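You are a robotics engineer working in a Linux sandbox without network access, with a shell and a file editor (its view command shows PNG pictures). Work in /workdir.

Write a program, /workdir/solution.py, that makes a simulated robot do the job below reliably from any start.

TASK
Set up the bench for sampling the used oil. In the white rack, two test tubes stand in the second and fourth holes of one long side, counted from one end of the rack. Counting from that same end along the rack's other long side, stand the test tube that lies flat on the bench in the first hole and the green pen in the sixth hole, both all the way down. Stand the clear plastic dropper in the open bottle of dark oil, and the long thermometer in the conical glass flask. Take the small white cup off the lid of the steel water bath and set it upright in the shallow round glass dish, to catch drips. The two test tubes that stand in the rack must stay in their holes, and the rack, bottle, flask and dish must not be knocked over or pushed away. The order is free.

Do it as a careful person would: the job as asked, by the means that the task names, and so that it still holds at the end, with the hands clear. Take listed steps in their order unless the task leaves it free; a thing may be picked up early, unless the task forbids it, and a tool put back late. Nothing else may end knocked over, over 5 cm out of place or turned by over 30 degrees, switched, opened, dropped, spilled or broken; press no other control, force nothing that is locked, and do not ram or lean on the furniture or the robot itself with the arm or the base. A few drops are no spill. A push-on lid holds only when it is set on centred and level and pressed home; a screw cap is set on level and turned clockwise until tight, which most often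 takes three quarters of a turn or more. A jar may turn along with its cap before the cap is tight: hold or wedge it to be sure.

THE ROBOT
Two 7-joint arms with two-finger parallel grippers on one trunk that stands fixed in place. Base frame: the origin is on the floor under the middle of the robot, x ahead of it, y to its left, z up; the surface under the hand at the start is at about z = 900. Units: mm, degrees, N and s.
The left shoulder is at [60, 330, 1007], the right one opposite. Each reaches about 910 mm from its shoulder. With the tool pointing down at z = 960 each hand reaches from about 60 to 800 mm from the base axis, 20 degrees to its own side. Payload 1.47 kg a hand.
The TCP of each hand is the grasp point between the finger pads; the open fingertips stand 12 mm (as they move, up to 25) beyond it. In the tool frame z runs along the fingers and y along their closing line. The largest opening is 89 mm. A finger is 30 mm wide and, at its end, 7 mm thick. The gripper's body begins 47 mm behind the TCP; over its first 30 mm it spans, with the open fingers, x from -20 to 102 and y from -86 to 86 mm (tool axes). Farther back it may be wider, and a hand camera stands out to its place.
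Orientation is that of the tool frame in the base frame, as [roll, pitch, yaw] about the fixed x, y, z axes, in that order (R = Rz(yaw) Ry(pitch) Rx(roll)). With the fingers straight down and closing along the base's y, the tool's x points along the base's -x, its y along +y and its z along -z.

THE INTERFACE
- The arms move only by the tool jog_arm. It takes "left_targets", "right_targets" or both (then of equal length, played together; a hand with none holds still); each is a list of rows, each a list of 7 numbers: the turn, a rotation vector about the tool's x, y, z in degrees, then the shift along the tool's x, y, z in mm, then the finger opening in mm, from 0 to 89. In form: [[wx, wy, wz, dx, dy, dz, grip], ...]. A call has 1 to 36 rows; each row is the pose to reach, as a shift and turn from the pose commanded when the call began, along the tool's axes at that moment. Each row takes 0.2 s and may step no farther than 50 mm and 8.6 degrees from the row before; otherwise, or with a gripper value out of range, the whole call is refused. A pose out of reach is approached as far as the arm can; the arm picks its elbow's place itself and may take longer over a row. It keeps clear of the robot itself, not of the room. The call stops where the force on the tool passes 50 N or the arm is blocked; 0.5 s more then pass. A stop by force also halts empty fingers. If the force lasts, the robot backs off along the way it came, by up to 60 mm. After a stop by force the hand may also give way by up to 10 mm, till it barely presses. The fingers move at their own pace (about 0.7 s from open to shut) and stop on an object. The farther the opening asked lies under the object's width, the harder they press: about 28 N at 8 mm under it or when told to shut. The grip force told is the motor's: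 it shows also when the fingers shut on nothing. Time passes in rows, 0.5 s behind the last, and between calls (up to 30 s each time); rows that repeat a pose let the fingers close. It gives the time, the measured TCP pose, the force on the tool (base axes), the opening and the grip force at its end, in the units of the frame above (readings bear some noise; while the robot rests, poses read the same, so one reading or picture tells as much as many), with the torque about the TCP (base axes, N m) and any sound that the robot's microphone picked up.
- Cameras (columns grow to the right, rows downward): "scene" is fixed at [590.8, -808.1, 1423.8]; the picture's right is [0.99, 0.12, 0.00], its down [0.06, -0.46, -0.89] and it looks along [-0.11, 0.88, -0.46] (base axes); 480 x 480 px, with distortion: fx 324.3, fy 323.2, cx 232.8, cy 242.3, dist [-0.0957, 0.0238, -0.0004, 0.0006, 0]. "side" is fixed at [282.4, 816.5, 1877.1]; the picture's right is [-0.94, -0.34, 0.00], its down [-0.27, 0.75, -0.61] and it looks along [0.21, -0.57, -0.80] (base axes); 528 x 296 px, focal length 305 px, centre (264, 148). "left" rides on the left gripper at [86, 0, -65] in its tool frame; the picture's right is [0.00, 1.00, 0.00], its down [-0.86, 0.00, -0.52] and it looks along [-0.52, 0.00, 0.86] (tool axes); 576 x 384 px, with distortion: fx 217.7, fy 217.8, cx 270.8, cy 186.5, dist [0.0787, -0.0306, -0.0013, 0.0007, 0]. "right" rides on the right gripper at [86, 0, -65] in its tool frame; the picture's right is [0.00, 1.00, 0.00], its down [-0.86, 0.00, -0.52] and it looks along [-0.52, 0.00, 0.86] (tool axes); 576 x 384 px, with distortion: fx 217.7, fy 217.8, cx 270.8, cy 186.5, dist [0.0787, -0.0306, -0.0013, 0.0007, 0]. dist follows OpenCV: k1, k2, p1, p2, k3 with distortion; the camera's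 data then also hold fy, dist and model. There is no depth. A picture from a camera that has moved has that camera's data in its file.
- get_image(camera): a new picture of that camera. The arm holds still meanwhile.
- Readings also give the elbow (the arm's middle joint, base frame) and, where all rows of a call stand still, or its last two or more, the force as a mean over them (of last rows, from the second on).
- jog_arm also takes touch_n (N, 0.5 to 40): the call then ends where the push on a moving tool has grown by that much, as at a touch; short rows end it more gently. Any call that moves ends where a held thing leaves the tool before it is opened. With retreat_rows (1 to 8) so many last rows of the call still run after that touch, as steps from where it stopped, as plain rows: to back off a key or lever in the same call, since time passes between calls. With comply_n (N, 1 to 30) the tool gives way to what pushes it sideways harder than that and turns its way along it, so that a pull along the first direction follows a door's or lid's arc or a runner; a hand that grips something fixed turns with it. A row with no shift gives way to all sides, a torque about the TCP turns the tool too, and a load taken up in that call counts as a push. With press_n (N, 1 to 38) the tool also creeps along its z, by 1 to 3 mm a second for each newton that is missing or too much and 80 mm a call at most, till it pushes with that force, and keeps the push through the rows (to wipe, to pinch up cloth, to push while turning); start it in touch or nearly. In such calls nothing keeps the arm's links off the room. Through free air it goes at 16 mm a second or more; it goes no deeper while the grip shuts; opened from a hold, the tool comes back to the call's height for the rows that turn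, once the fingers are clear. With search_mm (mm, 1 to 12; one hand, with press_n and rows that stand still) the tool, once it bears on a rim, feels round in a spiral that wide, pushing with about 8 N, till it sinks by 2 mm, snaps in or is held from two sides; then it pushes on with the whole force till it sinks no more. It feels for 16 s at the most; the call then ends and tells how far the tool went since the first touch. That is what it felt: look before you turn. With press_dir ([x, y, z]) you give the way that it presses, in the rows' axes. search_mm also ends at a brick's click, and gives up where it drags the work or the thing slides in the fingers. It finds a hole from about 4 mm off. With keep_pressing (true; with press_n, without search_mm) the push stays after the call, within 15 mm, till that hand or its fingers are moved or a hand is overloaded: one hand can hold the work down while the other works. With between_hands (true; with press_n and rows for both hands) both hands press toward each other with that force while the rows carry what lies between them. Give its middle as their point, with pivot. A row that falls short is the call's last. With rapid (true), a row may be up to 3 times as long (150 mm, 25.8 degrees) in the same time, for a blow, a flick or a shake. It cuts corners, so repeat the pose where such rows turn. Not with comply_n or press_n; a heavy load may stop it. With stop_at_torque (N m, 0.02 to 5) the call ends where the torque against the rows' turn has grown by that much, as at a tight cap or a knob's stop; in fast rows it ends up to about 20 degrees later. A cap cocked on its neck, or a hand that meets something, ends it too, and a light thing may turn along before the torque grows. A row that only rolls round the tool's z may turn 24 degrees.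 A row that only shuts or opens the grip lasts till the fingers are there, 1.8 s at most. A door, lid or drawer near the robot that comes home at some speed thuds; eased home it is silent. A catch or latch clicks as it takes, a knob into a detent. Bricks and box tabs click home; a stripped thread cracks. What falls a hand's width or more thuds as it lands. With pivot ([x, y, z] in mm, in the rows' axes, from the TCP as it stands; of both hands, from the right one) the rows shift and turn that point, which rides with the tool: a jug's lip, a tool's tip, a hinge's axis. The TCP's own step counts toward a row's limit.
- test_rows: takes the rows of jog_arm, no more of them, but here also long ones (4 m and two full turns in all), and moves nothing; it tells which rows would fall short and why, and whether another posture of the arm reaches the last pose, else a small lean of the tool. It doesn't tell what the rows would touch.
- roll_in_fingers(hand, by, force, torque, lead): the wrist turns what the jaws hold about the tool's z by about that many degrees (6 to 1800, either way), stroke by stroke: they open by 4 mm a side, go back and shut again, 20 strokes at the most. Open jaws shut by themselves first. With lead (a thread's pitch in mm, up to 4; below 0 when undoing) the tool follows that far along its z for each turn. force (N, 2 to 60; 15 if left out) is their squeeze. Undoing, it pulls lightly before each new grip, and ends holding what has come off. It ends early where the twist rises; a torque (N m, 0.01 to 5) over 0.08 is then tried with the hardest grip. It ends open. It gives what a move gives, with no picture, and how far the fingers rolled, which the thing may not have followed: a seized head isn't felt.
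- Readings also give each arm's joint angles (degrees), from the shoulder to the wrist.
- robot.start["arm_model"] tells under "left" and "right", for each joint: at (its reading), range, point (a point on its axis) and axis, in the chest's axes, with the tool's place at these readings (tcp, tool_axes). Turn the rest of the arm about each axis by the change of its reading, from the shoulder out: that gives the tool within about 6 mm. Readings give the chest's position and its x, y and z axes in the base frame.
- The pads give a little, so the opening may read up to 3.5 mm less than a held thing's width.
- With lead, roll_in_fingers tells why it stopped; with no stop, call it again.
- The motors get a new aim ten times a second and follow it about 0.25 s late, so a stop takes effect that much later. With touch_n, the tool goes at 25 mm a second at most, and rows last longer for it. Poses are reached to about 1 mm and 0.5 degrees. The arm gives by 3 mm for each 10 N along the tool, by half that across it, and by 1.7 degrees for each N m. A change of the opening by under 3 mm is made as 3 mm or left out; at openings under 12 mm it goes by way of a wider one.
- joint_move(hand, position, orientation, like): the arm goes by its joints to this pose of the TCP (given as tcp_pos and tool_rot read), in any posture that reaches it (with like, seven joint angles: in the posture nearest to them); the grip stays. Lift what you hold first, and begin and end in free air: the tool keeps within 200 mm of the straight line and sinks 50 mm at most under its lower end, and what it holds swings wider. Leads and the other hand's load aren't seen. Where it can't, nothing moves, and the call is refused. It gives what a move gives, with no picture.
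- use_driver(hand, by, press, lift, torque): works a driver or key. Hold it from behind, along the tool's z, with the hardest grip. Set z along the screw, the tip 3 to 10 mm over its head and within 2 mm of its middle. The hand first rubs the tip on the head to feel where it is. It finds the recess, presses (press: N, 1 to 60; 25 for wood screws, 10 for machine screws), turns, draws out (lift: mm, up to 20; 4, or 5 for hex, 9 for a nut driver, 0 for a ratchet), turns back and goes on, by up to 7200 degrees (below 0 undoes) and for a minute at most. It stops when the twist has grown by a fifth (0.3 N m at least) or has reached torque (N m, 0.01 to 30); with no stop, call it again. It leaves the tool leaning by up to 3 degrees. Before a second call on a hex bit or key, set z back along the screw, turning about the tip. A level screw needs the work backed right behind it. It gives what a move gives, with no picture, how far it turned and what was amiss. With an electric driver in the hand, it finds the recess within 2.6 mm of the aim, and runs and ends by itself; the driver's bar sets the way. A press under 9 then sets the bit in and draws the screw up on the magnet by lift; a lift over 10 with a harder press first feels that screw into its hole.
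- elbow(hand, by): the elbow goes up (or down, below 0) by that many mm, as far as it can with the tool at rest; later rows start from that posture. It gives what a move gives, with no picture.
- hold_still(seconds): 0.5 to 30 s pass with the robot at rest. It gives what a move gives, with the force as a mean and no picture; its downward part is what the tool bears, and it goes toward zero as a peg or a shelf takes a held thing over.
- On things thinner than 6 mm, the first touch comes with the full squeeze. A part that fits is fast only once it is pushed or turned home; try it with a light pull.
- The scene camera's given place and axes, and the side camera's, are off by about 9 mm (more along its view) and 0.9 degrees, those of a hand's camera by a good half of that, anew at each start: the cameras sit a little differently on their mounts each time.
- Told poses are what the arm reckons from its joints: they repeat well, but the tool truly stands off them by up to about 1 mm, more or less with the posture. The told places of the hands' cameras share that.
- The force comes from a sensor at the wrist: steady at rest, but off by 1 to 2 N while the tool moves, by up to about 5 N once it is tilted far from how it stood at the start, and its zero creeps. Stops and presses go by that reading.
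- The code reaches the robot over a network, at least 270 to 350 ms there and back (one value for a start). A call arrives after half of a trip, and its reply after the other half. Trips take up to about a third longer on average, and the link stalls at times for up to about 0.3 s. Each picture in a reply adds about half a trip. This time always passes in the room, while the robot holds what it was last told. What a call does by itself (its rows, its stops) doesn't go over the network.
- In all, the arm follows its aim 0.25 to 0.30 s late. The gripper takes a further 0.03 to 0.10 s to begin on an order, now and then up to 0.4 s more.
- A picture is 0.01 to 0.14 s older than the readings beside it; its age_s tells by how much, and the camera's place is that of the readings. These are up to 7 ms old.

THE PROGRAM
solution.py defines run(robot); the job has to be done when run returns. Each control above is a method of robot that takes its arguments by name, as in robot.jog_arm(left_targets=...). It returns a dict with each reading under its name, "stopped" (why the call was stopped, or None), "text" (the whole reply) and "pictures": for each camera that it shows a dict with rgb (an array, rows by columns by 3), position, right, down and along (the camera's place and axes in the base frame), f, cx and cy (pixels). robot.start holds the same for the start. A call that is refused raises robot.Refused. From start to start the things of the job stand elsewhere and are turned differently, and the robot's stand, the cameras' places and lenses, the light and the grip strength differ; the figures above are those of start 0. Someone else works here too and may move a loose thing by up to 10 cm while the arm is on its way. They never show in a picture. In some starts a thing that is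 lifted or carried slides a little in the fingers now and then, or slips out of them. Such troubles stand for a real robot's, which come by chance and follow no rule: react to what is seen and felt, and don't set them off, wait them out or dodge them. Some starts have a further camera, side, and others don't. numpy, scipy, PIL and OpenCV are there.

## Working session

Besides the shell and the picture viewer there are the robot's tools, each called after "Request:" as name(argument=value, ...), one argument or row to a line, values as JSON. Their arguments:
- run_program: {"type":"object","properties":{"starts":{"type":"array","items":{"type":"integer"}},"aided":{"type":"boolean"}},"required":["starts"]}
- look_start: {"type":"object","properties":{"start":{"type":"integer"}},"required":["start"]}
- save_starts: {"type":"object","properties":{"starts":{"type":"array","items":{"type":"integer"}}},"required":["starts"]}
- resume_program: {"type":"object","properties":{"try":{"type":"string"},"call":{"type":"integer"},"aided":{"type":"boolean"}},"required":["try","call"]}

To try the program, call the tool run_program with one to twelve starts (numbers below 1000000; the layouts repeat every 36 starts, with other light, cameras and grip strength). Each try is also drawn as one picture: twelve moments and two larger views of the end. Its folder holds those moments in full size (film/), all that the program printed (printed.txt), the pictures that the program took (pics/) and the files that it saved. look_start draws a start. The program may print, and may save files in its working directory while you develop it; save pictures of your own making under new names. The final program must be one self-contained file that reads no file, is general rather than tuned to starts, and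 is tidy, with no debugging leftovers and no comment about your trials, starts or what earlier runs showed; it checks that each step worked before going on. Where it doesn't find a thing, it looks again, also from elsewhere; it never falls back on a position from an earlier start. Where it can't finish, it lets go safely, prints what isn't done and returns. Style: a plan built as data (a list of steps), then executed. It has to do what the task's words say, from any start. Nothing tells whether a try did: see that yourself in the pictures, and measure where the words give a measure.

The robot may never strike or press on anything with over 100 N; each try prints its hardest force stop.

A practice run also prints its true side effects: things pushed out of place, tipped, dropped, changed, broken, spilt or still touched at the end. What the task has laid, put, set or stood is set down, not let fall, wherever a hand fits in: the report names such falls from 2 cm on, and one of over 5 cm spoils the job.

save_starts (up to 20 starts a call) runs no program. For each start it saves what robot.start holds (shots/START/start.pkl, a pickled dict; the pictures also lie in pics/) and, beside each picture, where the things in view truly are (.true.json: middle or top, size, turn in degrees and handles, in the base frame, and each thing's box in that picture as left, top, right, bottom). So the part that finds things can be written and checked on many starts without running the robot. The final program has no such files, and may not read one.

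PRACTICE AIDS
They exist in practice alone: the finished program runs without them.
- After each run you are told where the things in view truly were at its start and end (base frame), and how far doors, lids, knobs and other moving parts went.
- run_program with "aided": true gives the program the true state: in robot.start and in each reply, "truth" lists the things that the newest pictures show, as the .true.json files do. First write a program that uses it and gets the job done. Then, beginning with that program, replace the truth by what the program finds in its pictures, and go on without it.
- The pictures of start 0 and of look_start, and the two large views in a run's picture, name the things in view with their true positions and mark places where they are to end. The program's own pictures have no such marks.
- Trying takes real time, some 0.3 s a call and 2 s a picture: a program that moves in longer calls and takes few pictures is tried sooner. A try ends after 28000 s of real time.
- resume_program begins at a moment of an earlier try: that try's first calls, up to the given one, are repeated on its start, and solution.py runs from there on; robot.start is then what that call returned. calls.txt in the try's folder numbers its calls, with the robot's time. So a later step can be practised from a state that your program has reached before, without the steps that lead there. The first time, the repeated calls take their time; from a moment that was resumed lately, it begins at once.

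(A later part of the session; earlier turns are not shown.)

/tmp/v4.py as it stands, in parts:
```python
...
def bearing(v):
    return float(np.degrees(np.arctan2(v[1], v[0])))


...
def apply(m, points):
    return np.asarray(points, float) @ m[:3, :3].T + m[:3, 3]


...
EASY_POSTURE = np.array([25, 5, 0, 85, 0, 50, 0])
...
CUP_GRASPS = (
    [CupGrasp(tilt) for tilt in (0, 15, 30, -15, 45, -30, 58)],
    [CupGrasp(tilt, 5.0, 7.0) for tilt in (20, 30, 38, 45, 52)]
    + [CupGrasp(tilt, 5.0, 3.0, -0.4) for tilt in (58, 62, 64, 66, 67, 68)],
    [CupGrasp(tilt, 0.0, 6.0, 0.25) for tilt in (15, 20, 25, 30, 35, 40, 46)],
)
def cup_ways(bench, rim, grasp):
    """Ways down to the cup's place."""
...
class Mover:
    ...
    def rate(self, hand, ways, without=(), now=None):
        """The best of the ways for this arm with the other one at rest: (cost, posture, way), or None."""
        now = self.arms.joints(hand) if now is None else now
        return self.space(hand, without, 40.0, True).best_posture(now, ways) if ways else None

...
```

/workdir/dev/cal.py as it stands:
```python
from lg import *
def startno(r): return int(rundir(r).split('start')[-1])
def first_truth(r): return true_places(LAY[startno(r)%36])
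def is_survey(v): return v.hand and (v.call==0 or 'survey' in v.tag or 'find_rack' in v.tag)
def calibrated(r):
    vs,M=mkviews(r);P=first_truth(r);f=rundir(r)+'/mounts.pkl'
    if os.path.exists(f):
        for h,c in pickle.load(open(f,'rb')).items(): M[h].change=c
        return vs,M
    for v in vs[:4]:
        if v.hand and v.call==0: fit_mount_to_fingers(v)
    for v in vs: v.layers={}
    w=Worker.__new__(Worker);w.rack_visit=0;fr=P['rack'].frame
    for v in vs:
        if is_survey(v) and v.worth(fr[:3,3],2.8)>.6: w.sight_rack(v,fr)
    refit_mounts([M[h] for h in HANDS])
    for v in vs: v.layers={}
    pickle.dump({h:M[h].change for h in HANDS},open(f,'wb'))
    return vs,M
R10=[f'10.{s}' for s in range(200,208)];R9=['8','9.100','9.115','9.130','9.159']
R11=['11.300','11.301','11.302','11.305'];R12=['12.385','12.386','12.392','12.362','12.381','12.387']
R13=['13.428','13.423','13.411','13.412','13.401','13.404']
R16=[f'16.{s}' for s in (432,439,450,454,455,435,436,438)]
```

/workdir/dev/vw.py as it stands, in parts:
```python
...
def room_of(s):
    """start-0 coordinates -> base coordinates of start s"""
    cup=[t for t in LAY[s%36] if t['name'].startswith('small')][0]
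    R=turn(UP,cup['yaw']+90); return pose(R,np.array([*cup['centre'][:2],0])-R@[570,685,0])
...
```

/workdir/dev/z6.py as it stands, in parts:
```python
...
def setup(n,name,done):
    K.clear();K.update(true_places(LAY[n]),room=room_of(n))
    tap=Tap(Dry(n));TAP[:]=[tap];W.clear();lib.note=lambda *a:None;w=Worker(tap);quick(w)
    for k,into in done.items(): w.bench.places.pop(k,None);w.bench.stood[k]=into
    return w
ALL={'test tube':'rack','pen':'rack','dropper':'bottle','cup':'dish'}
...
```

```bash
cd /workdir/dev; cat > k10.py <<'E'
# where on the lid the cup can be taken
from z6 import *
for n in eval(sys.argv[1]):
    w=setup(n,'cup',{k:ALL[k] for k in list(ALL)[:3]});b=w.bench;print('layout',n,b.frame[:2,3].round(),round(bearing(b.frame[:3,0])));t0=time.time()
    for x in (640,600,590,580,570,563,556,547,538,530,520,500):
        row=''
        for y in (700,680,665,640,620,600,570,540):
            b.places['cup']=apply(b.frame,[x,y,1208.]);g=None
            if abs(x-547)<20 and abs(y-653)<20 and np.hypot(x-547,y-653)<20: row+='   #  ';continue
            for grasps in CUP_GRASPS:
                g=next((g for g in grasps if w.rate('left',cup_ways(b,b.places['cup'],g),('cup',),EASY_POSTURE)),None)
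                if g: break
            row+='%5s '%(fmt(None,g) if g else '-')
        print(x,row,flush=True)
E
python - <<'E'
from cal import *
import collections
print(collections.Counter((tuple((room_of(n)[:2,3]/10).round()*10),round(bearing(room_of(n)[:3,0]))) for n in range(36) if n!=11))
print([(n,*[int(v) for v in room_of(n)[:2,3].round()]) for n in range(36) if n!=11])
E
export OMP_NUM_THREADS=1; (timeout 570 python k10.py "[3,0]" > o1.txt 2>&1 & timeout 570 python k10.py "[2,23]" > o2.txt 2>&1; wait); cat o1.txt o2.txt
```

```text
Counter({((np.float64(50.0), np.float64(-50.0)), 0): 7, ((np.float64(0.0), np.float64(-50.0)), 0): 5, ((np.float64(0.0), np.float64(-100.0)), 0): 5, ((np.float64(50.0), np.float64(0.0)), 0): 5, ((np.float64(100.0), np.float64(-50.0)), 0): 3, ((np.float64(50.0), np.float64(-100.0)), 0): 2, ((np.float64(0.0), np.float64(0.0)), 0): 1, ((np.float64(140.0), np.float64(-70.0)), 45): 1, ((np.float64(70.0), np.float64(-0.0)), 45): 1, ((np.float64(-100.0), np.float64(100.0)), 0): 1, ((np.float64(50.0), np.float64(-350.0)), 0): 1, ((np.float64(-40.0), np.float64(-110.0)), -45): 1, ((np.float64(-0.0), np.float64(-140.0)), -45): 1, ((np.float64(-50.0), np.float64(150.0)), 0): 1})
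[(0, 0, 0), (1, 0, -50), (2, 50, -50), (3, 0, -100), (4, 0, -100), (5, 0, -100), (6, 50, 0), (7, 99, -50), (8, 50, -50), (9, -1, -50), (10, 50, -50), (12, 50, -50), (13, 50, 0), (14, 49, -100), (15, 141, -71), (16, 70, 0), (17, 50, -50), (18, 50, -50), (19, 50, -100), (20, -100, 100), (21, 49, -350), (22, 49, 0), (23, 50, 0), (24, 0, -50), (25, -1, -100), (26, -35, -105), (27, 0, -100), (28, -1, -50), (29, 50, 0), (30, 100, -50), (31, 49, -50), (32, 0, -141), (33, 100, -50), (34, -50, 150), (35, 0, -50)]
layout 3 [   0. -100.] 0
640    45    30    30    30    30    30    30    30 
600    45    30    30    30    30    30    30    30 
590    45    30    30    30    30    30    30    30 
580    45    30    30    30   30c   30c   20c   20c 
570    45    30    30   30c   30c   20c   20c   20c 
563    45    30    30   62c   62c   62c   62c   62c 
556    45    30    #     #      -     -     -     - 
547    30    30    #     #      -     -     -     - 
538    30    30    #     #      -     -     -     - 
530    30    30    30   58c   62c   62c   62c   62c 
520    30    30    30    15    15    15    15    15 
500    30    15    15    15    15    15    15    15 
layout 0 [0. 0.] 0
640    45    45    45    45    45    30    30    30 
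600    45    45    30    30    30    30    30    30 
590    45    30    30    30    30    30    30    30 
580    45    30    30    30   30c   30c   30c   30c 
570    45    30    30   30c   30c   30c   30c   30c 
563    45    30    30   62c   62c   62c   62c   62c 
556    45    30    #     #      -     -     -     - 
547    30    30    #     #      -     -     -     - 
538    30    30    #     #      -     -     -     - 
530    30    45    45   58c   62c   62c   62c   62c 
520    30    30    30    30    30    30    30    15 
500    30    30    30    30    30    15    15    15 
layout 2 [ 50. -50.] 0
640    45    45    45    45    45    45    45    45 
600    45    45    45    45    30    30    30    30 
590    45    45    45    30    30    30    30    30 
580    45    45    30    30   30c   30c   30c   30c 
570    45    30    30   30c   30c   30c   30c   30c 
563    45    30    30   62c     -   62c   62c   62c 
556    45    30    #     #      -     -     -     - 
547    30    45    #     #      -     -     -     - 
538    30    45    #     #      -     -     -     - 
530    30    45    45   58c   62c   62c   62c   62c 
520    30    30    30    30    30    30    30    30 
500    30    30    30    30    30    30    30    15 
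layout 23 [50.  0.] 0
640    45    45    45    45    45    45    45    45 
600    45    45    45    45    45    45    30    30 
590    45    45    45    45   38c   38c    30    30 
580    45    45    45   38c   38c   38c   30c   30c 
570    45    45    45   38c   35e   35e   30c   30c 
563    45    45    45   62c   62c   62c   62c   62c 
556    45    45    #     #      -     -     -     - 
547    45    45    #     #      -     -     -     - 
538    45    58    #     #      -     -     -     - 
530    30    45    45   58c   62c   62c   62c   62c 
520    30    45    45    30    30    30    30    30 
500    30    30    30    30    30    30    30    30 
```

```bash
cd /workdir; ls parts dev | head -150; wc -l parts/*; cat dev/build.py
```

```text
dev:
__pycache__
a.png
aid.py
b.png
b1.png
b2.png
bak
build.py
c.png
c1.py
c2.py
c3.py
c4.py
c5.py
c6.py
cal.py
cl.py
col.py
d1.py
d2.py
dr.sh
dry.py
dv.py
e1.py
e2.py
e3.py
e4.py
e5.py
e6.py
e7.py
e8.py
ed.py
ends.py
ex.py
exp.py
fixlog.py
h1.py
hv.py
k0.py
k1.py
k10.py
k2.py
k3.py
k4.py
k5.py
k6.py
k7.py
k8.py
k9.py
layouts.pkl
lg.py
lib.py
m0.pkl
m1.py
m2.py
m3.pkl
m3.py
mont.py
mv.py
nt.sh
o1.txt
o2.txt
o9.py
old_work.txt
pv.py
r0.py
r1.py
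r2.py
r3.py
r4.py
r4h.py
r5.py
r6.py
r7.py
ring.npy
s1.py
s2.py
s3.py
s4.py
s5.py
s6.py
s7.py
s8.py
sh.py
stub.txt
stub_cup.txt
stub_drop.txt
sv.py
t1.py
t10.py
t11.py
t12.py
t13.py
t14.py
t15.py
t16.py
t17.py
t18.py
t2.py
t3.py
t4.py
t5.py
t6.py
t7.py
t8.py
t9.py
tab.py
tab2.py
truthy.py
tv.py
u1.py
u10.py
u11.py
u12.py
u2.py
u3.py
u4.py
u5.py
u6.py
u7.py
u8.py
u9.py
unused.py
vw.py
w1.py
w2.py
w3.py
w4.py
w5.py
w6.py
w7.py
w8.py
w9.py
x1.py
x2.py
x3.py
x4.py
x5.py
x6.py
x7.py
x8.py
y1.py
y2.py
y3.py
y4.py
z1.py
z2.py
z3.py
z4.py
    19 parts/p0_head.py
   148 parts/p1_kin.py
   256 parts/p2_space.py
   244 parts/p3_view.py
   122 parts/p4_calib.py
   177 parts/p5_things.py
   257 parts/p6_ways.py
   130 parts/p7_arms.py
    73 parts/p81_bench.py
    72 parts/p82_rings.py
   199 parts/p83_rods.py
    53 parts/p91_move.py
   271 parts/p92_find.py
   415 parts/p93_work.py
  2436 total
"""concatenate the parts into a tidy single file"""
import glob,re,ast,sys
out=[]
for f in sorted(glob.glob('/workdir/parts/p*.py')):
    t=''.join(l for l in open(f) if not re.match(r'\s*note\(',l) and '# DEV' not in l)
    out.append(t.strip('\n'))
src='\n\n\n'.join(out)+'\n'
tree=ast.parse(src)
open(sys.argv[1] if len(sys.argv)>1 else '/workdir/solution.py','w').write(src)
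defs=[n.name for n in ast.walk(tree) if isinstance(n,(ast.FunctionDef,ast.ClassDef))]
defs+=[t.id for n in tree.body if isinstance(n,ast.Assign) for t0 in n.targets for t in ast.walk(t0) if isinstance(t,ast.Name)]
for d in defs:
    if len(re.findall(r'\b'+re.escape(d)+r'\b',src))<2 and not d.startswith(('make_','__')) and d!='run': print('unused',d)
L=src.split('\n');print(len(L),'lines; long:',sum(len(l)>120 for l in L),'max',max(map(len,L)))
```

```bash
cd /workdir; diff -r parts dev/bak/ctx11_v5 | head -150
```

```text
diff -r parts/p3_view.py dev/bak/ctx11_v5/p3_view.py
87,91d86
<     def make_burnt(self):
<         """One where the picture is burnt out to white, with nothing dark close by."""
<         dimmest = cv2.blur(self.rgb.min(2), (3, 3))
<         return np.float32((cv2.medianBlur(dimmest, 21) > 251) & (cv2.erode(dimmest, np.ones((19, 19))) > 215))
< 
93c88
<         """One where the picture shows the room; zero on the hand's own gripper, in burnt-out parts and at the border."""
---
>         """One where the picture shows the room, zero on the hand's own gripper and at the border."""
95c90
<         clear[2:-2, 2:-2] = 1 - self.layer('burnt')[2:-2, 2:-2]
---
>         clear[2:-2, 2:-2] = 1
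128,130d122
< 
<     def is_dazzled(self, point):
<         return self.read('burnt', self.project(point + 30 * circle(8)[0])).mean() > 0.4
diff -r parts/p92_find.py dev/bak/ctx11_v5/p92_find.py
43,47c43
<         view = self.arms.look(hands[0])
<         if len(hands) > 1 and view.is_dazzled(target):
<             with suppress(Setback):
<                 return self.look_at(name, target, distance, unlike, hands[1])
<         return view
---
>         return self.arms.look(hands[0])
```

```bash
cd /workdir; cat parts/p0_head.py parts/p5_things.py parts/p6_ways.py
```

```text
"""Sets up the bench for sampling the used oil.

The job is PLAN, at the end of this file. The hands' cameras find the bench and the things on it; each step then
takes its thing, carries it round all that is known to be in the way, feels it down into its place, and looks
whether it stands there. After a setback the thing is looked for again and the step is tried anew.
"""
import warnings
from contextlib import suppress
from copy import copy
from dataclasses import dataclass
from functools import lru_cache
from itertools import product

import cv2
import numpy as np
from scipy import ndimage
from scipy.optimize import least_squares
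from scipy.spatial.transform import Rotation

# ---------------------------------------------------------------- the furniture and the things

# The fixed furniture, in the bench's frame (x away from its front edge, y to the left), which find_bench gives.
BENCH_EDGE = 319.0
BATH = ((455, 297, 900), (920, 720, 1187))
FURNITURE_BOXES = {
    'bench': [((BENCH_EDGE - 9, -760, 780), (1300, 1600, 900))],
    'bath': [BATH],
    'centrifuge': [((575, -690, 900), (900, -395, 1082))],
    'others': [((690, 330, 1187), (890, 510, 1370)),
               ((900, -800, 1430), (1300, 1600, 1520)), ((1100, -800, 900), (1300, 1600, 1450)),
               ((310, 770, 900), (570, 945, 1005)), ((630, 775, 900), (900, 960, 1700)),
               ((310, 1080, 900), (1200, 1600, 1700))],
}
FURNITURE_RODS = (  # the lid's handle, the apparatus beside the bath, and the bath's leads
    ((547, 653, 1187), (547, 652, 1214), 5), ((547, 652, 1214), (547, 641, 1223), 5),
    ((547, 641, 1223), (547, 502, 1223), 5), ((547, 502, 1223), (547, 498, 1187), 6),
    ((556, 752, 1288), (600, 754, 1288), 16), ((604, 754, 1280), (608, 754, 1560), 17),
    ((604, 760, 1275), (625, 830, 1160), 22), ((603, 758, 1102), (680, 840, 1110), 12),
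    ((608, 754, 1410), (600, 1200, 1480), 25),
    ((705, 453, 1307), (655, 361, 1302), 14), ((655, 361, 1302), (700, 340, 1187), 16),
    ((740, 330, 1310), (860, 190, 1050), 25), ((860, 190, 1050), (960, 100, 1050), 25),
    ((960, 100, 1050), (1060, 20, 1250), 25),
)
LID_Z = 1187.0


def on_lid(point):
    return point[2] > LID_Z - 20


def furniture(bench):
    """The furniture's solids by name, for the bench's frame."""
    solids = {name: [Box(bench, *box) for box in boxes] for name, boxes in FURNITURE_BOXES.items()}
    solids['others'] += [Capsule(*apply(bench, [a, b]), radius) for a, b, radius in FURNITURE_RODS]
    return solids


@dataclass(frozen=True)
class RodKind:
    length: float
    radius: float       # where it is gripped
    height: float       # of its axis, as it lies
    grips: tuple        # places to grip, measured from the end that goes down; the best first
    pitches: tuple      # how far the hand may lean toward the upper end as it grips
    back: float         # how far the hand draws back after letting go


RODS = {
    'test tube': RodKind(150.0, 8.0, 8.2, (122, 110), (0, 15, 30, -12, 45, 58), 45.0),
    'pen': RodKind(142.0, 6.0, 5.0, (114, 104), (0, 12, 25, -10, 45, 58), 45.0),
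    'dropper': RodKind(155.0, 6.5, 6.5, (137,), (0, 12, 25, -10, 45), 55.0),
    'thermometer': RodKind(300.0, 5.5, 5.4, (195, 175, 220, 255), (0, 12, -10, 24), 100.0),
}


@dataclass(frozen=True)
class VesselKind:
    rim_z: float
    rim_radius: float
    floor_z: float
    outline: tuple      # (radius, top) of the columns that hold it


VESSELS = {
    'bottle': VesselKind(1033.0, 15.0, 903.5, ((32, 1010), (19, 1033))),
    'flask': VesselKind(1045.0, 17.0, 903.5, ((43, 940), (34, 975), (24, 1005), (19, 1045))),
    'dish': VesselKind(914.0, 43.5, 904.5, ((44, 914),)),
}
TALL_VESSELS = ('bottle', 'flask')
CUP_HEIGHT, CUP_RADIUS = 21.0, 15.0
TUBE_TOP = 1054.0
RACK_FLOOR = 904.0

GOAL_HOLE = {'test tube': 1, 'pen': 6}
MOUTH_STEP = {'rack': 6.0, 'bottle': 9.0, 'flask': 9.0}  # about the play that a rod has in each mouth
SEARCH_ORDER = ('pen', 'thermometer', 'dropper', 'test tube')  # the plainest first


@dataclass
class Rod:
    """A rod's place: the end that goes down, and the direction from there to the other end."""
    foot: np.ndarray
    axis: np.ndarray

    def at(self, distance):
        return self.foot + np.multiply.outer(distance, self.axis)

    def moved(self, frame):
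        return Rod(apply(frame, self.foot), frame[:3, :3] @ self.axis)

    def reversed(self, length):
        return Rod(self.at(length), -self.axis)

    def turned(self, grip, degrees):
        """A held rod, turned about the fingers' closing line where it is gripped."""
        axis = turn([0, 1, 0], degrees) @ self.axis
        return Rod(self.at(grip) - grip * axis, axis)


def rod_spheres(name, rod):
    return beads(rod.foot, rod.at(RODS[name].length), RODS[name].radius + 3, spacing=1.5)


@dataclass
class Rack:
    """The rack's frame at the level of its holes, and which of them hold the standing tubes."""
    frame: np.ndarray
    side: int

    def hole(self, number, with_tubes):
        return apply(self.frame, [30.0 * (number - 3.5), 16.0 * self.side * (1 if with_tubes else -1), 0])


def middle_of(name, place):
    if name in RODS:
        return place.at(RODS[name].length / 2)
    return place.frame[:3, 3] if name == 'rack' else place


class Bench:
    """What is known of the bench and of where the things on it are."""

    def __init__(self, frame):
        self.reframe(frame)
        self.places = {}            # where each thing is
        self.stood = {}             # what has been put into what
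        self.lost = {}              # about where a thing that is missing was last
        self.found_again = set()    # things that a second search found where they were thought to be
        self.unseen = [self.tall_things()]

    def reframe(self, frame):
        self.frame, self.furniture = frame, furniture(frame)

    def local(self, points):
        return apply(np.linalg.inv(self.frame), points)

    def tall_things(self):
        """The room that standing things may take up while their places are not known."""
        return Box(self.frame, (BENCH_EDGE + 90, -480, 880), (1000, 300, TUBE_TOP))

    def mouth(self, name, into):
        """The middle of the opening that a thing goes into, and the level of the floor under it."""
        if into == 'rack':
            return self.places['rack'].hole(GOAL_HOLE[name], False), RACK_FLOOR
        return np.r_[self.places[into][:2], VESSELS[into].rim_z], VESSELS[into].floor_z

    def solids(self, without=()):
        named = dict(self.furniture, unseen=self.unseen)
        for name, place in self.places.items():
            if name in RODS:
                named[name] = [Capsule(place.foot, place.at(RODS[name].length), RODS[name].radius + 1)]
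            elif name in VESSELS:
                named[name] = [Column(place, radius, top) for radius, top in VESSELS[name].outline]
            elif name == 'cup':
                named[name] = [Capsule(place - 10 * UP, place - 9 * UP, CUP_RADIUS + 2)]
            else:
                half = np.array([*RACK_SIZE, 0]) / 2
                named[name] = [Box(place.frame, -half - 74 * UP, half + 2 * UP)]
                named['standing tubes'] = [Column(place.hole(k, True), 13.0, TUBE_TOP) for k in (2, 4)]
        for name, into in self.stood.items():
            if name in RODS and into in self.places:
                mouth, floor = self.mouth(name, into)
                top = floor + RODS[name].length
                named[name] = [Column(mouth, {'rack': 14.0, 'bottle': 22.0, 'flask': 80.0}[into], top + 2)]
        return [solid for name, solids in named.items() if name not in without for solid in solids]

    def screens(self, names):
        """What a camera cannot see through: the apparatus, and those of the named things that have been found."""
        known = (*self.furniture, *self.places, *self.stood, 'unseen', 'standing tubes')
        return self.furniture['bath'] + self.furniture['centrifuge'] + self.solids([n for n in known if n not in names])

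    def screens_for(self, name):
        """What may hide a thing or be taken for it; for a rod, that includes the edge of the bench."""
        edge = [Box(self.frame, (-900, -1500, 890), (BENCH_EDGE + 1, 1500, 912))] if name in RODS else []
        alike = {'flask'} if name == 'test tube' else set()
        return edge + self.screens({'rack', 'bottle', 'dish', 'pen', 'thermometer', 'dropper', *alike} - {name})
# ---------------------------------------------------------------- ways for the hand: (cost, corners, details)

TIP = fingertip(20.0)
FINGER_HALF_WIDTH = 15.0
TIP_ROOM = 0.8
RIM_ROOM = 3.0  # fingers that open inside a mouth would take the vessel along
HOVERS = ((0, 165, 0), (2, 165, 45), (3, 120, 0), (5, 120, 60), (8, 165, 110))  # cost, height, way toward the shoulder
CARRY_Z = 1082.0  # the lowest part of a carried thing stays above this, over all that stands on the bench


def clear_ways(ways, solids, opening, least, ample=25.0, load=None):
    """The ways on which the hand keeps clear of the solids, with a tight pass added to their cost."""
    spheres = hand_spheres(opening) if load is None else np.concatenate([hand_spheres(opening), load])
    kept = []
    for cost, corners, *rest in ways:
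        if gap(placed(np.array(corners), spheres), solids).min() > least:
            room = gap(placed(np.array(along(corners, 12.0)), spheres), solids).min()
            if room > least:
                kept.append((cost + 0.8 * max(ample - room, 0.0), corners, *rest))
    return kept


@dataclass(frozen=True)
class Grasp:
    """How a lying rod is taken: where, leaning how far toward its upper end and to its side, and the camera's side."""
    grip: float
    pitch: float = 0.0
    camera_at_foot: bool = False
    roll: float = 0.0

    def opening(self, name):
        return 2 * RODS[name].radius + (12.0 if self.roll else 20.0)

    def tool(self, rod, opening):
        """The pose at which the fingers, at this opening, stand astride the rod just clear of the bench."""
        flat = unit(rod.axis * [1, 1, 0])
        c, s = np.cos(np.radians(self.pitch)), np.sin(np.radians(self.pitch))
        z, x = -c * UP - s * flat, c * flat - s * UP
        rotation = turn(flat, self.roll) @ tool_axes(-x if self.camera_at_foot else x, z)
        down = turn(flat, self.roll) @ -UP
        tips = rod.at(self.grip)
        lowest = tips[2] - abs(rotation[2, 0]) * FINGER_HALF_WIDTH - abs(rotation[2, 1]) * (opening / 2 + 6)
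        return pose(rotation, tips + down * (BENCH_Z + TIP_ROOM - lowest) / down[2] - TIP * rotation[:, 2])

    def held(self, name, rod):
        """The rod in the tool frame, once gripped."""
        return rod.moved(np.linalg.inv(self.tool(rod, 2 * RODS[name].radius + 4)))


def lying(name, middle, direction):
    kind, axis = RODS[name], heading(float(direction))
    return Rod(np.r_[middle[:2], BENCH_Z + kind.height] - axis * kind.length / 2, axis)


def standing_grasps(name):
    """Grasps from which a rod can be stood up, with their costs, the cheapest first."""
    kind = RODS[name]
    grasps = [(2.0 * k + abs(pitch) / 4 + (pitch < 0) * 3, Grasp(grip, pitch, pitch > 35))
              for k, grip in enumerate(kind.grips) for pitch in kind.pitches]
    if name == 'thermometer':
        grasps += [(6.0 + k, Grasp(grip, 0, True)) for k, grip in enumerate(kind.grips[2:])]
    return sorted(grasps, key=lambda g: g[0])


def shifting_grasps(name):
    """Grasps that serve to lay a rod down elsewhere."""
    kind = RODS[name]
    parts = (0.85, 0.72, 0.5, 0.35, 0.95) if name == 'dropper' else (0.5, 0.3, 0.7, 0.16, 0.84, 0.07, 0.93)
    pitches = (0, 18, -18, 40, -40, 58, -58)
    rolls = {'test tube': (0, 10, -10), 'pen': (0, 6, -6), 'dropper': (0, 7, -7), 'thermometer': (0, 6, -6)}[name]
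    grasps = [(3.0 * k ** 0.5 + abs(pitch) / 4 + abs(roll), Grasp(part * kind.length, pitch, side, roll))
              for k, part in enumerate(parts) for pitch in pitches for roll in rolls for side in (False, True)]
    return sorted(grasps, key=lambda g: g[0])


def release_opening(name):
    return 2 * RODS[name].radius + (30.0 if name == 'thermometer' else 11.0)


def grasp_ways(bench, hand, name, rod, grasp):
    """Ways down to a lying rod."""
    opening = grasp.opening(name)
    tool = grasp.tool(rod, opening)
    solids = bench.solids((name, 'bench'))
    if (gap(placed(tool[None], BODY_SPHERES), bench.furniture['bench']) < 8
            or gap(placed(tool[None], hand_spheres(opening)), solids) < 3):
        return []
    inward = unit((SHOULDER[hand] - tool[:3, 3]) * [1, 1, 0])
    low = shifted(tool, 30 * UP)
    ways = [(cost, [shifted(tool, rise * UP + pull * inward), low, tool], grasp) for cost, rise, pull in HOVERS]
    load = rod_spheres(name, grasp.held(name, rod))
    least = min(gap(rod_spheres(name, rod), solids) - 2, 0.0)  # it may be lying against something
    ways = [way for way in ways if gap(placed(np.array(along(way[1][:2])), load), solids).min() > least]
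    return clear_ways(ways, solids, opening, 3.0, 15.0)


def free_spots(bench, name):
    """Places to lay a rod down, well on the bench and clear of all else, with their costs, the cheapest first."""
    kind, solids = RODS[name], bench.solids((name, 'bench'))
    now, yaw = bench.places.get(name), bearing(bench.frame[:3, 0])
    spots = [lying(name, apply(bench.frame, [x, y, 0]), yaw + direction)
             for x, y, direction in product(range(360, 661, 50), range(-420, 421, 60), range(0, 360, 30))]
    lines = np.array([spot.at(np.linspace(0, kind.length, 9)) for spot in spots])
    room = gap(np.concatenate([lines, np.full(lines.shape[:2] + (1,), kind.radius)], 2), solids)
    inland = bench.local(lines)[..., 0].min(1) - BENCH_EDGE
    cost = 0.1 * np.maximum(70 - room, 0) + 0.15 * np.maximum(90 - inland, 0)
    if now is not None:
        cost += np.linalg.norm(lines[:, 4] - now.at(kind.length / 2), axis=1) / 70
    return [(cost[i], spots[i]) for i in np.argsort(cost) if room[i] > 22 and inland[i] > 35]


def upright(held, azimuth, lean=0.0):
    """The tool's rotation that stands a held rod up, the fingers toward the azimuth, and the rod's direction."""
    ahead = heading(float(azimuth))
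    axis = UP * np.cos(np.radians(lean)) - ahead * np.sin(np.radians(lean))
    ahead = unit(ahead - axis * (ahead @ axis))
    fingers = unit(UP - held.axis * held.axis[2])
    return tool_axes(axis, ahead) @ tool_axes(held.axis, fingers).T, axis


def insertion(bench, name, into, held, azimuth, lean):
    """The tool's poses above the mouth, as far down as rod and rim allow, and drawn back.

    Also gives how far the rod is left to fall; below zero, how much lower the fingers could go."""
    mouth, floor = bench.mouth(name, into)
    rotation, axis = upright(held, azimuth, lean)
    above, down = (pose(rotation, mouth + axis * (z - mouth[2]) / axis[2] - rotation @ held.foot)
                   for z in (CARRY_Z, floor))
    corners = apply(down, [[x, 0, TIP] for x in (-FINGER_HALF_WIDTH, FINGER_HALF_WIDTH)])
    fall = mouth[2] + RIM_ROOM - corners[:, 2].min()
    down = shifted(down, max(fall, 0.0) * axis)
    away = unit(heading(float(azimuth)) * [1, 1, 0] + UP * min(rotation[2, 2], 0.0))
    return above, down, shifted(down, -RODS[name].back * away), fall


def insertion_ways(bench, hand, name, into, held):
    mouth = bench.mouth(name, into)[0]
    straight = bearing(mouth - SHOULDER[hand])
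    ways = []
    for lean in (0.0, 10.0) if into == 'flask' else (0.0,):
        for off in (*range(-108, -40, 12), *range(-42, 43, 6), *range(48, 109, 12)):
            above, down, back, fall = insertion(bench, name, into, held, straight + off, lean)
            if fall < 12:
                corners = [above, down, back, shifted(back, 60 * UP)]
                ways.append((abs(off) / 25 + lean / 2 + max(fall, 0.0) / 2, corners, (straight + off, lean)))
    load, solids = rod_spheres(name, held), bench.solids((name,))
    ways = [way for way in ways if gap(placed(way[1][1][None], BODY_SPHERES), solids) > 4
            and gap(placed(way[1][0][None], load), solids) > 10]
    return clear_ways(ways, bench.solids((name, into)), release_opening(name), 1.0, 20.0)


CUP_OPENING = 44.0


@dataclass(frozen=True)
class CupGrasp:
    """How the cup is taken."""
    tilt: float                             # how far the fingers lean
    from_edge: float = FINGER_HALF_WIDTH    # how far its lip lies from the pads' lower edge
    from_tip: float = 10.0                  # and from their tips
    drift: float = 0.0                      # how far the hand moves ahead for each mm that it rises

    @property
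    def firm(self):
        return self.from_edge == FINGER_HALF_WIDTH

    def held(self):
        """The middle of the cup's rim, in the tool frame."""
        return np.array([self.from_edge - FINGER_HALF_WIDTH, 0.0, TIP - self.from_tip])

    def tool(self, rim, azimuth, height=0.0):
        """The pose with the pads at the cup's rim or that high above it, the fingers leaning toward the azimuth."""
        c, s, ahead = np.cos(np.radians(self.tilt)), np.sin(np.radians(self.tilt)), heading(float(azimuth))
        rotation = tool_axes(c * ahead + s * UP, s * ahead - c * UP)
        return pose(rotation, rim + height * (UP + self.drift * ahead) - rotation @ self.held())


# Grasps by the pads' corners serve where no firm one does: at the end of the reach, or close behind the lid's handle.
CUP_GRASPS = (
    [CupGrasp(tilt) for tilt in (0, 15, 30, -15, 45, -30, 58)],
    [CupGrasp(tilt, 5.0, 7.0) for tilt in (20, 30, 38, 45, 52)]
    + [CupGrasp(tilt, 5.0, 3.0, -0.4) for tilt in (58, 62, 64, 66, 67, 68)],
    [CupGrasp(tilt, 0.0, 6.0, 0.25) for tilt in (15, 20, 25, 30, 35, 40, 46)],
)


def cup_ways(bench, rim, grasp):
    """Ways down to the cup's place."""
    ways, floor = [], ('bath',) if on_lid(rim) else ('bench', 'dish')
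    cost = abs(grasp.tilt) / 8 + 8 * (grasp.tilt < 0) + 1.5 * max(grasp.tilt - 60, 0)
    for azimuth in range(0, 360, 15 if grasp.firm else 3):
        down, lifted = grasp.tool(rim, azimuth), grasp.tool(rim, azimuth, 48.0)
        away = shifted(lifted, max(CARRY_Z - rim[2] - 20, 20) * UP - 30 * down[:3, 2])
        ways.append((cost, [away, lifted, down], azimuth))
    ground, cup = bench.furniture[floor[0]], np.array([[*grasp.held(), CUP_RADIUS - 3]])
    ways = [way for way in ways if gap(placed(way[1][2][None], hand_spheres(CUP_OPENING)), ground) > 0]
    least = 3.0 if grasp.firm else -2.5 if grasp.tilt > 60 and on_lid(rim) else 1.0
    return clear_ways(ways, bench.solids(('cup', *floor)), CUP_OPENING, least, 15.0, cup)


def view_pose(mount, target, distance, azimuth, lean, aside=0.0):
    """The tool's pose for a look at the target toward the azimuth, leaning that far from straight down.

    The target shows a little above the picture's middle, and so many degrees to the side of it."""
    sight = heading(float(azimuth)) * np.sin(np.radians(lean)) - UP * np.cos(np.radians(lean))
    right = heading(azimuth - 90.0)
    axes = np.stack([right, np.cross(sight, right), sight], 1) @ turn([1, 0, 0], -6.0) @ turn([0, 1, 0], aside)
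    return pose(axes, target - distance * sight) @ np.linalg.inv(mount.matrix())


def view_ways(bench, mount, hand, target, distance, opening=89.0, load=None, unlike=(), without=(), least_lean=0):
    """Poses for a look at the target, as steep and as near as may be, and not from where the eyes in unlike were."""
    solids = bench.solids()
    screens = bench.solids(without)
    straight = bearing(target - SHOULDER[hand])
    ways = []
    for farther, lean, off, aside in product((0, 50, 120), (0, 15, 30, 45, 58), range(-150, 181, 30),
                                             (0,) if load is None else (-22, 22)):
        tool = view_pose(mount, target, distance + farther, straight + off, lean, aside)
        eye = apply(tool, mount.matrix()[:3, 3])
        cost = farther / 9 + ((lean - least_lean) / 12) ** 2 + abs(off) / 45 + max(least_lean - lean, 0)
        cost += sum(max(0.0, 28 - 0.2 * np.linalg.norm(eye - other)) for other in unlike)
        ways.append((cost, [tool], eye))
    spheres = hand_spheres(opening) if load is None else np.concatenate([hand_spheres(opening), load])
    room = gap(placed(np.array([way[1][0] for way in ways]), spheres), solids)
    lines = np.linspace(target, [way[2] for way in ways], 14)[2:].swapaxes(0, 1)
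    hidden = gap(np.concatenate([lines, np.full(lines.shape[:2] + (1,), 8.0)], 2), screens) < 0
    return [(cost + 0.4 * max(45 - r, 0), *rest) for (cost, *rest), r, h in zip(ways, room, hidden) if r > 22 and not h]


def survey_points(bench):
    """Points all over the free bench, at the level of what lies there and at that of the rims."""
    points = apply(bench.frame, list(product(range(335, 990, 45), range(-540, 640, 45), (905, 1041))))
    room = gap(np.c_[points, np.zeros(len(points))][:, None], bench.screens(()))
    reach = np.min([np.linalg.norm(points - shoulder, axis=1) for shoulder in SHOULDER.values()], 0)
    behind = (bench.local(points)[:, :2] > [900, 300]).all(1)
    return points[(room > 25) & (reach < 950) & ~behind]


def coverage(view, points, screens):
    return view.worth(points, 3.0) * view.sees(points) * ~view.screened(points, screens)


def survey_ways(bench, view, points):
    """Poses from which a hand's camera, like that of this view, could look over the bench, with what each covers."""
    yaw, solids, screens = bearing(bench.frame[:3, 0]), bench.solids(), bench.screens(())
    tools = np.array([view_pose(view.mount, apply(bench.frame, [x, y, BENCH_Z]), distance, yaw + azimuth, lean)
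                      for x, y in product(range(380, 981, 150), range(-380, 521, 150))
                      for distance, lean in ((330, 0), (390, 0), (360, 25), (440, 25), (500, 45))
                      for azimuth in range(0, 360, 45)])
    reach = np.linalg.norm(tools[:, :3, 3] - 250 * tools[:, :3, 2] - SHOULDER[view.hand], axis=1)
    usable = (reach < 700) & (gap(placed(tools, hand_spheres(89.0)), solids) > 35)
    imagined = copy(view)
    ways = []
    for imagined.tool in tools[usable]:
        ways.append((imagined.tool, coverage(imagined, points, screens)))
    return ways
```

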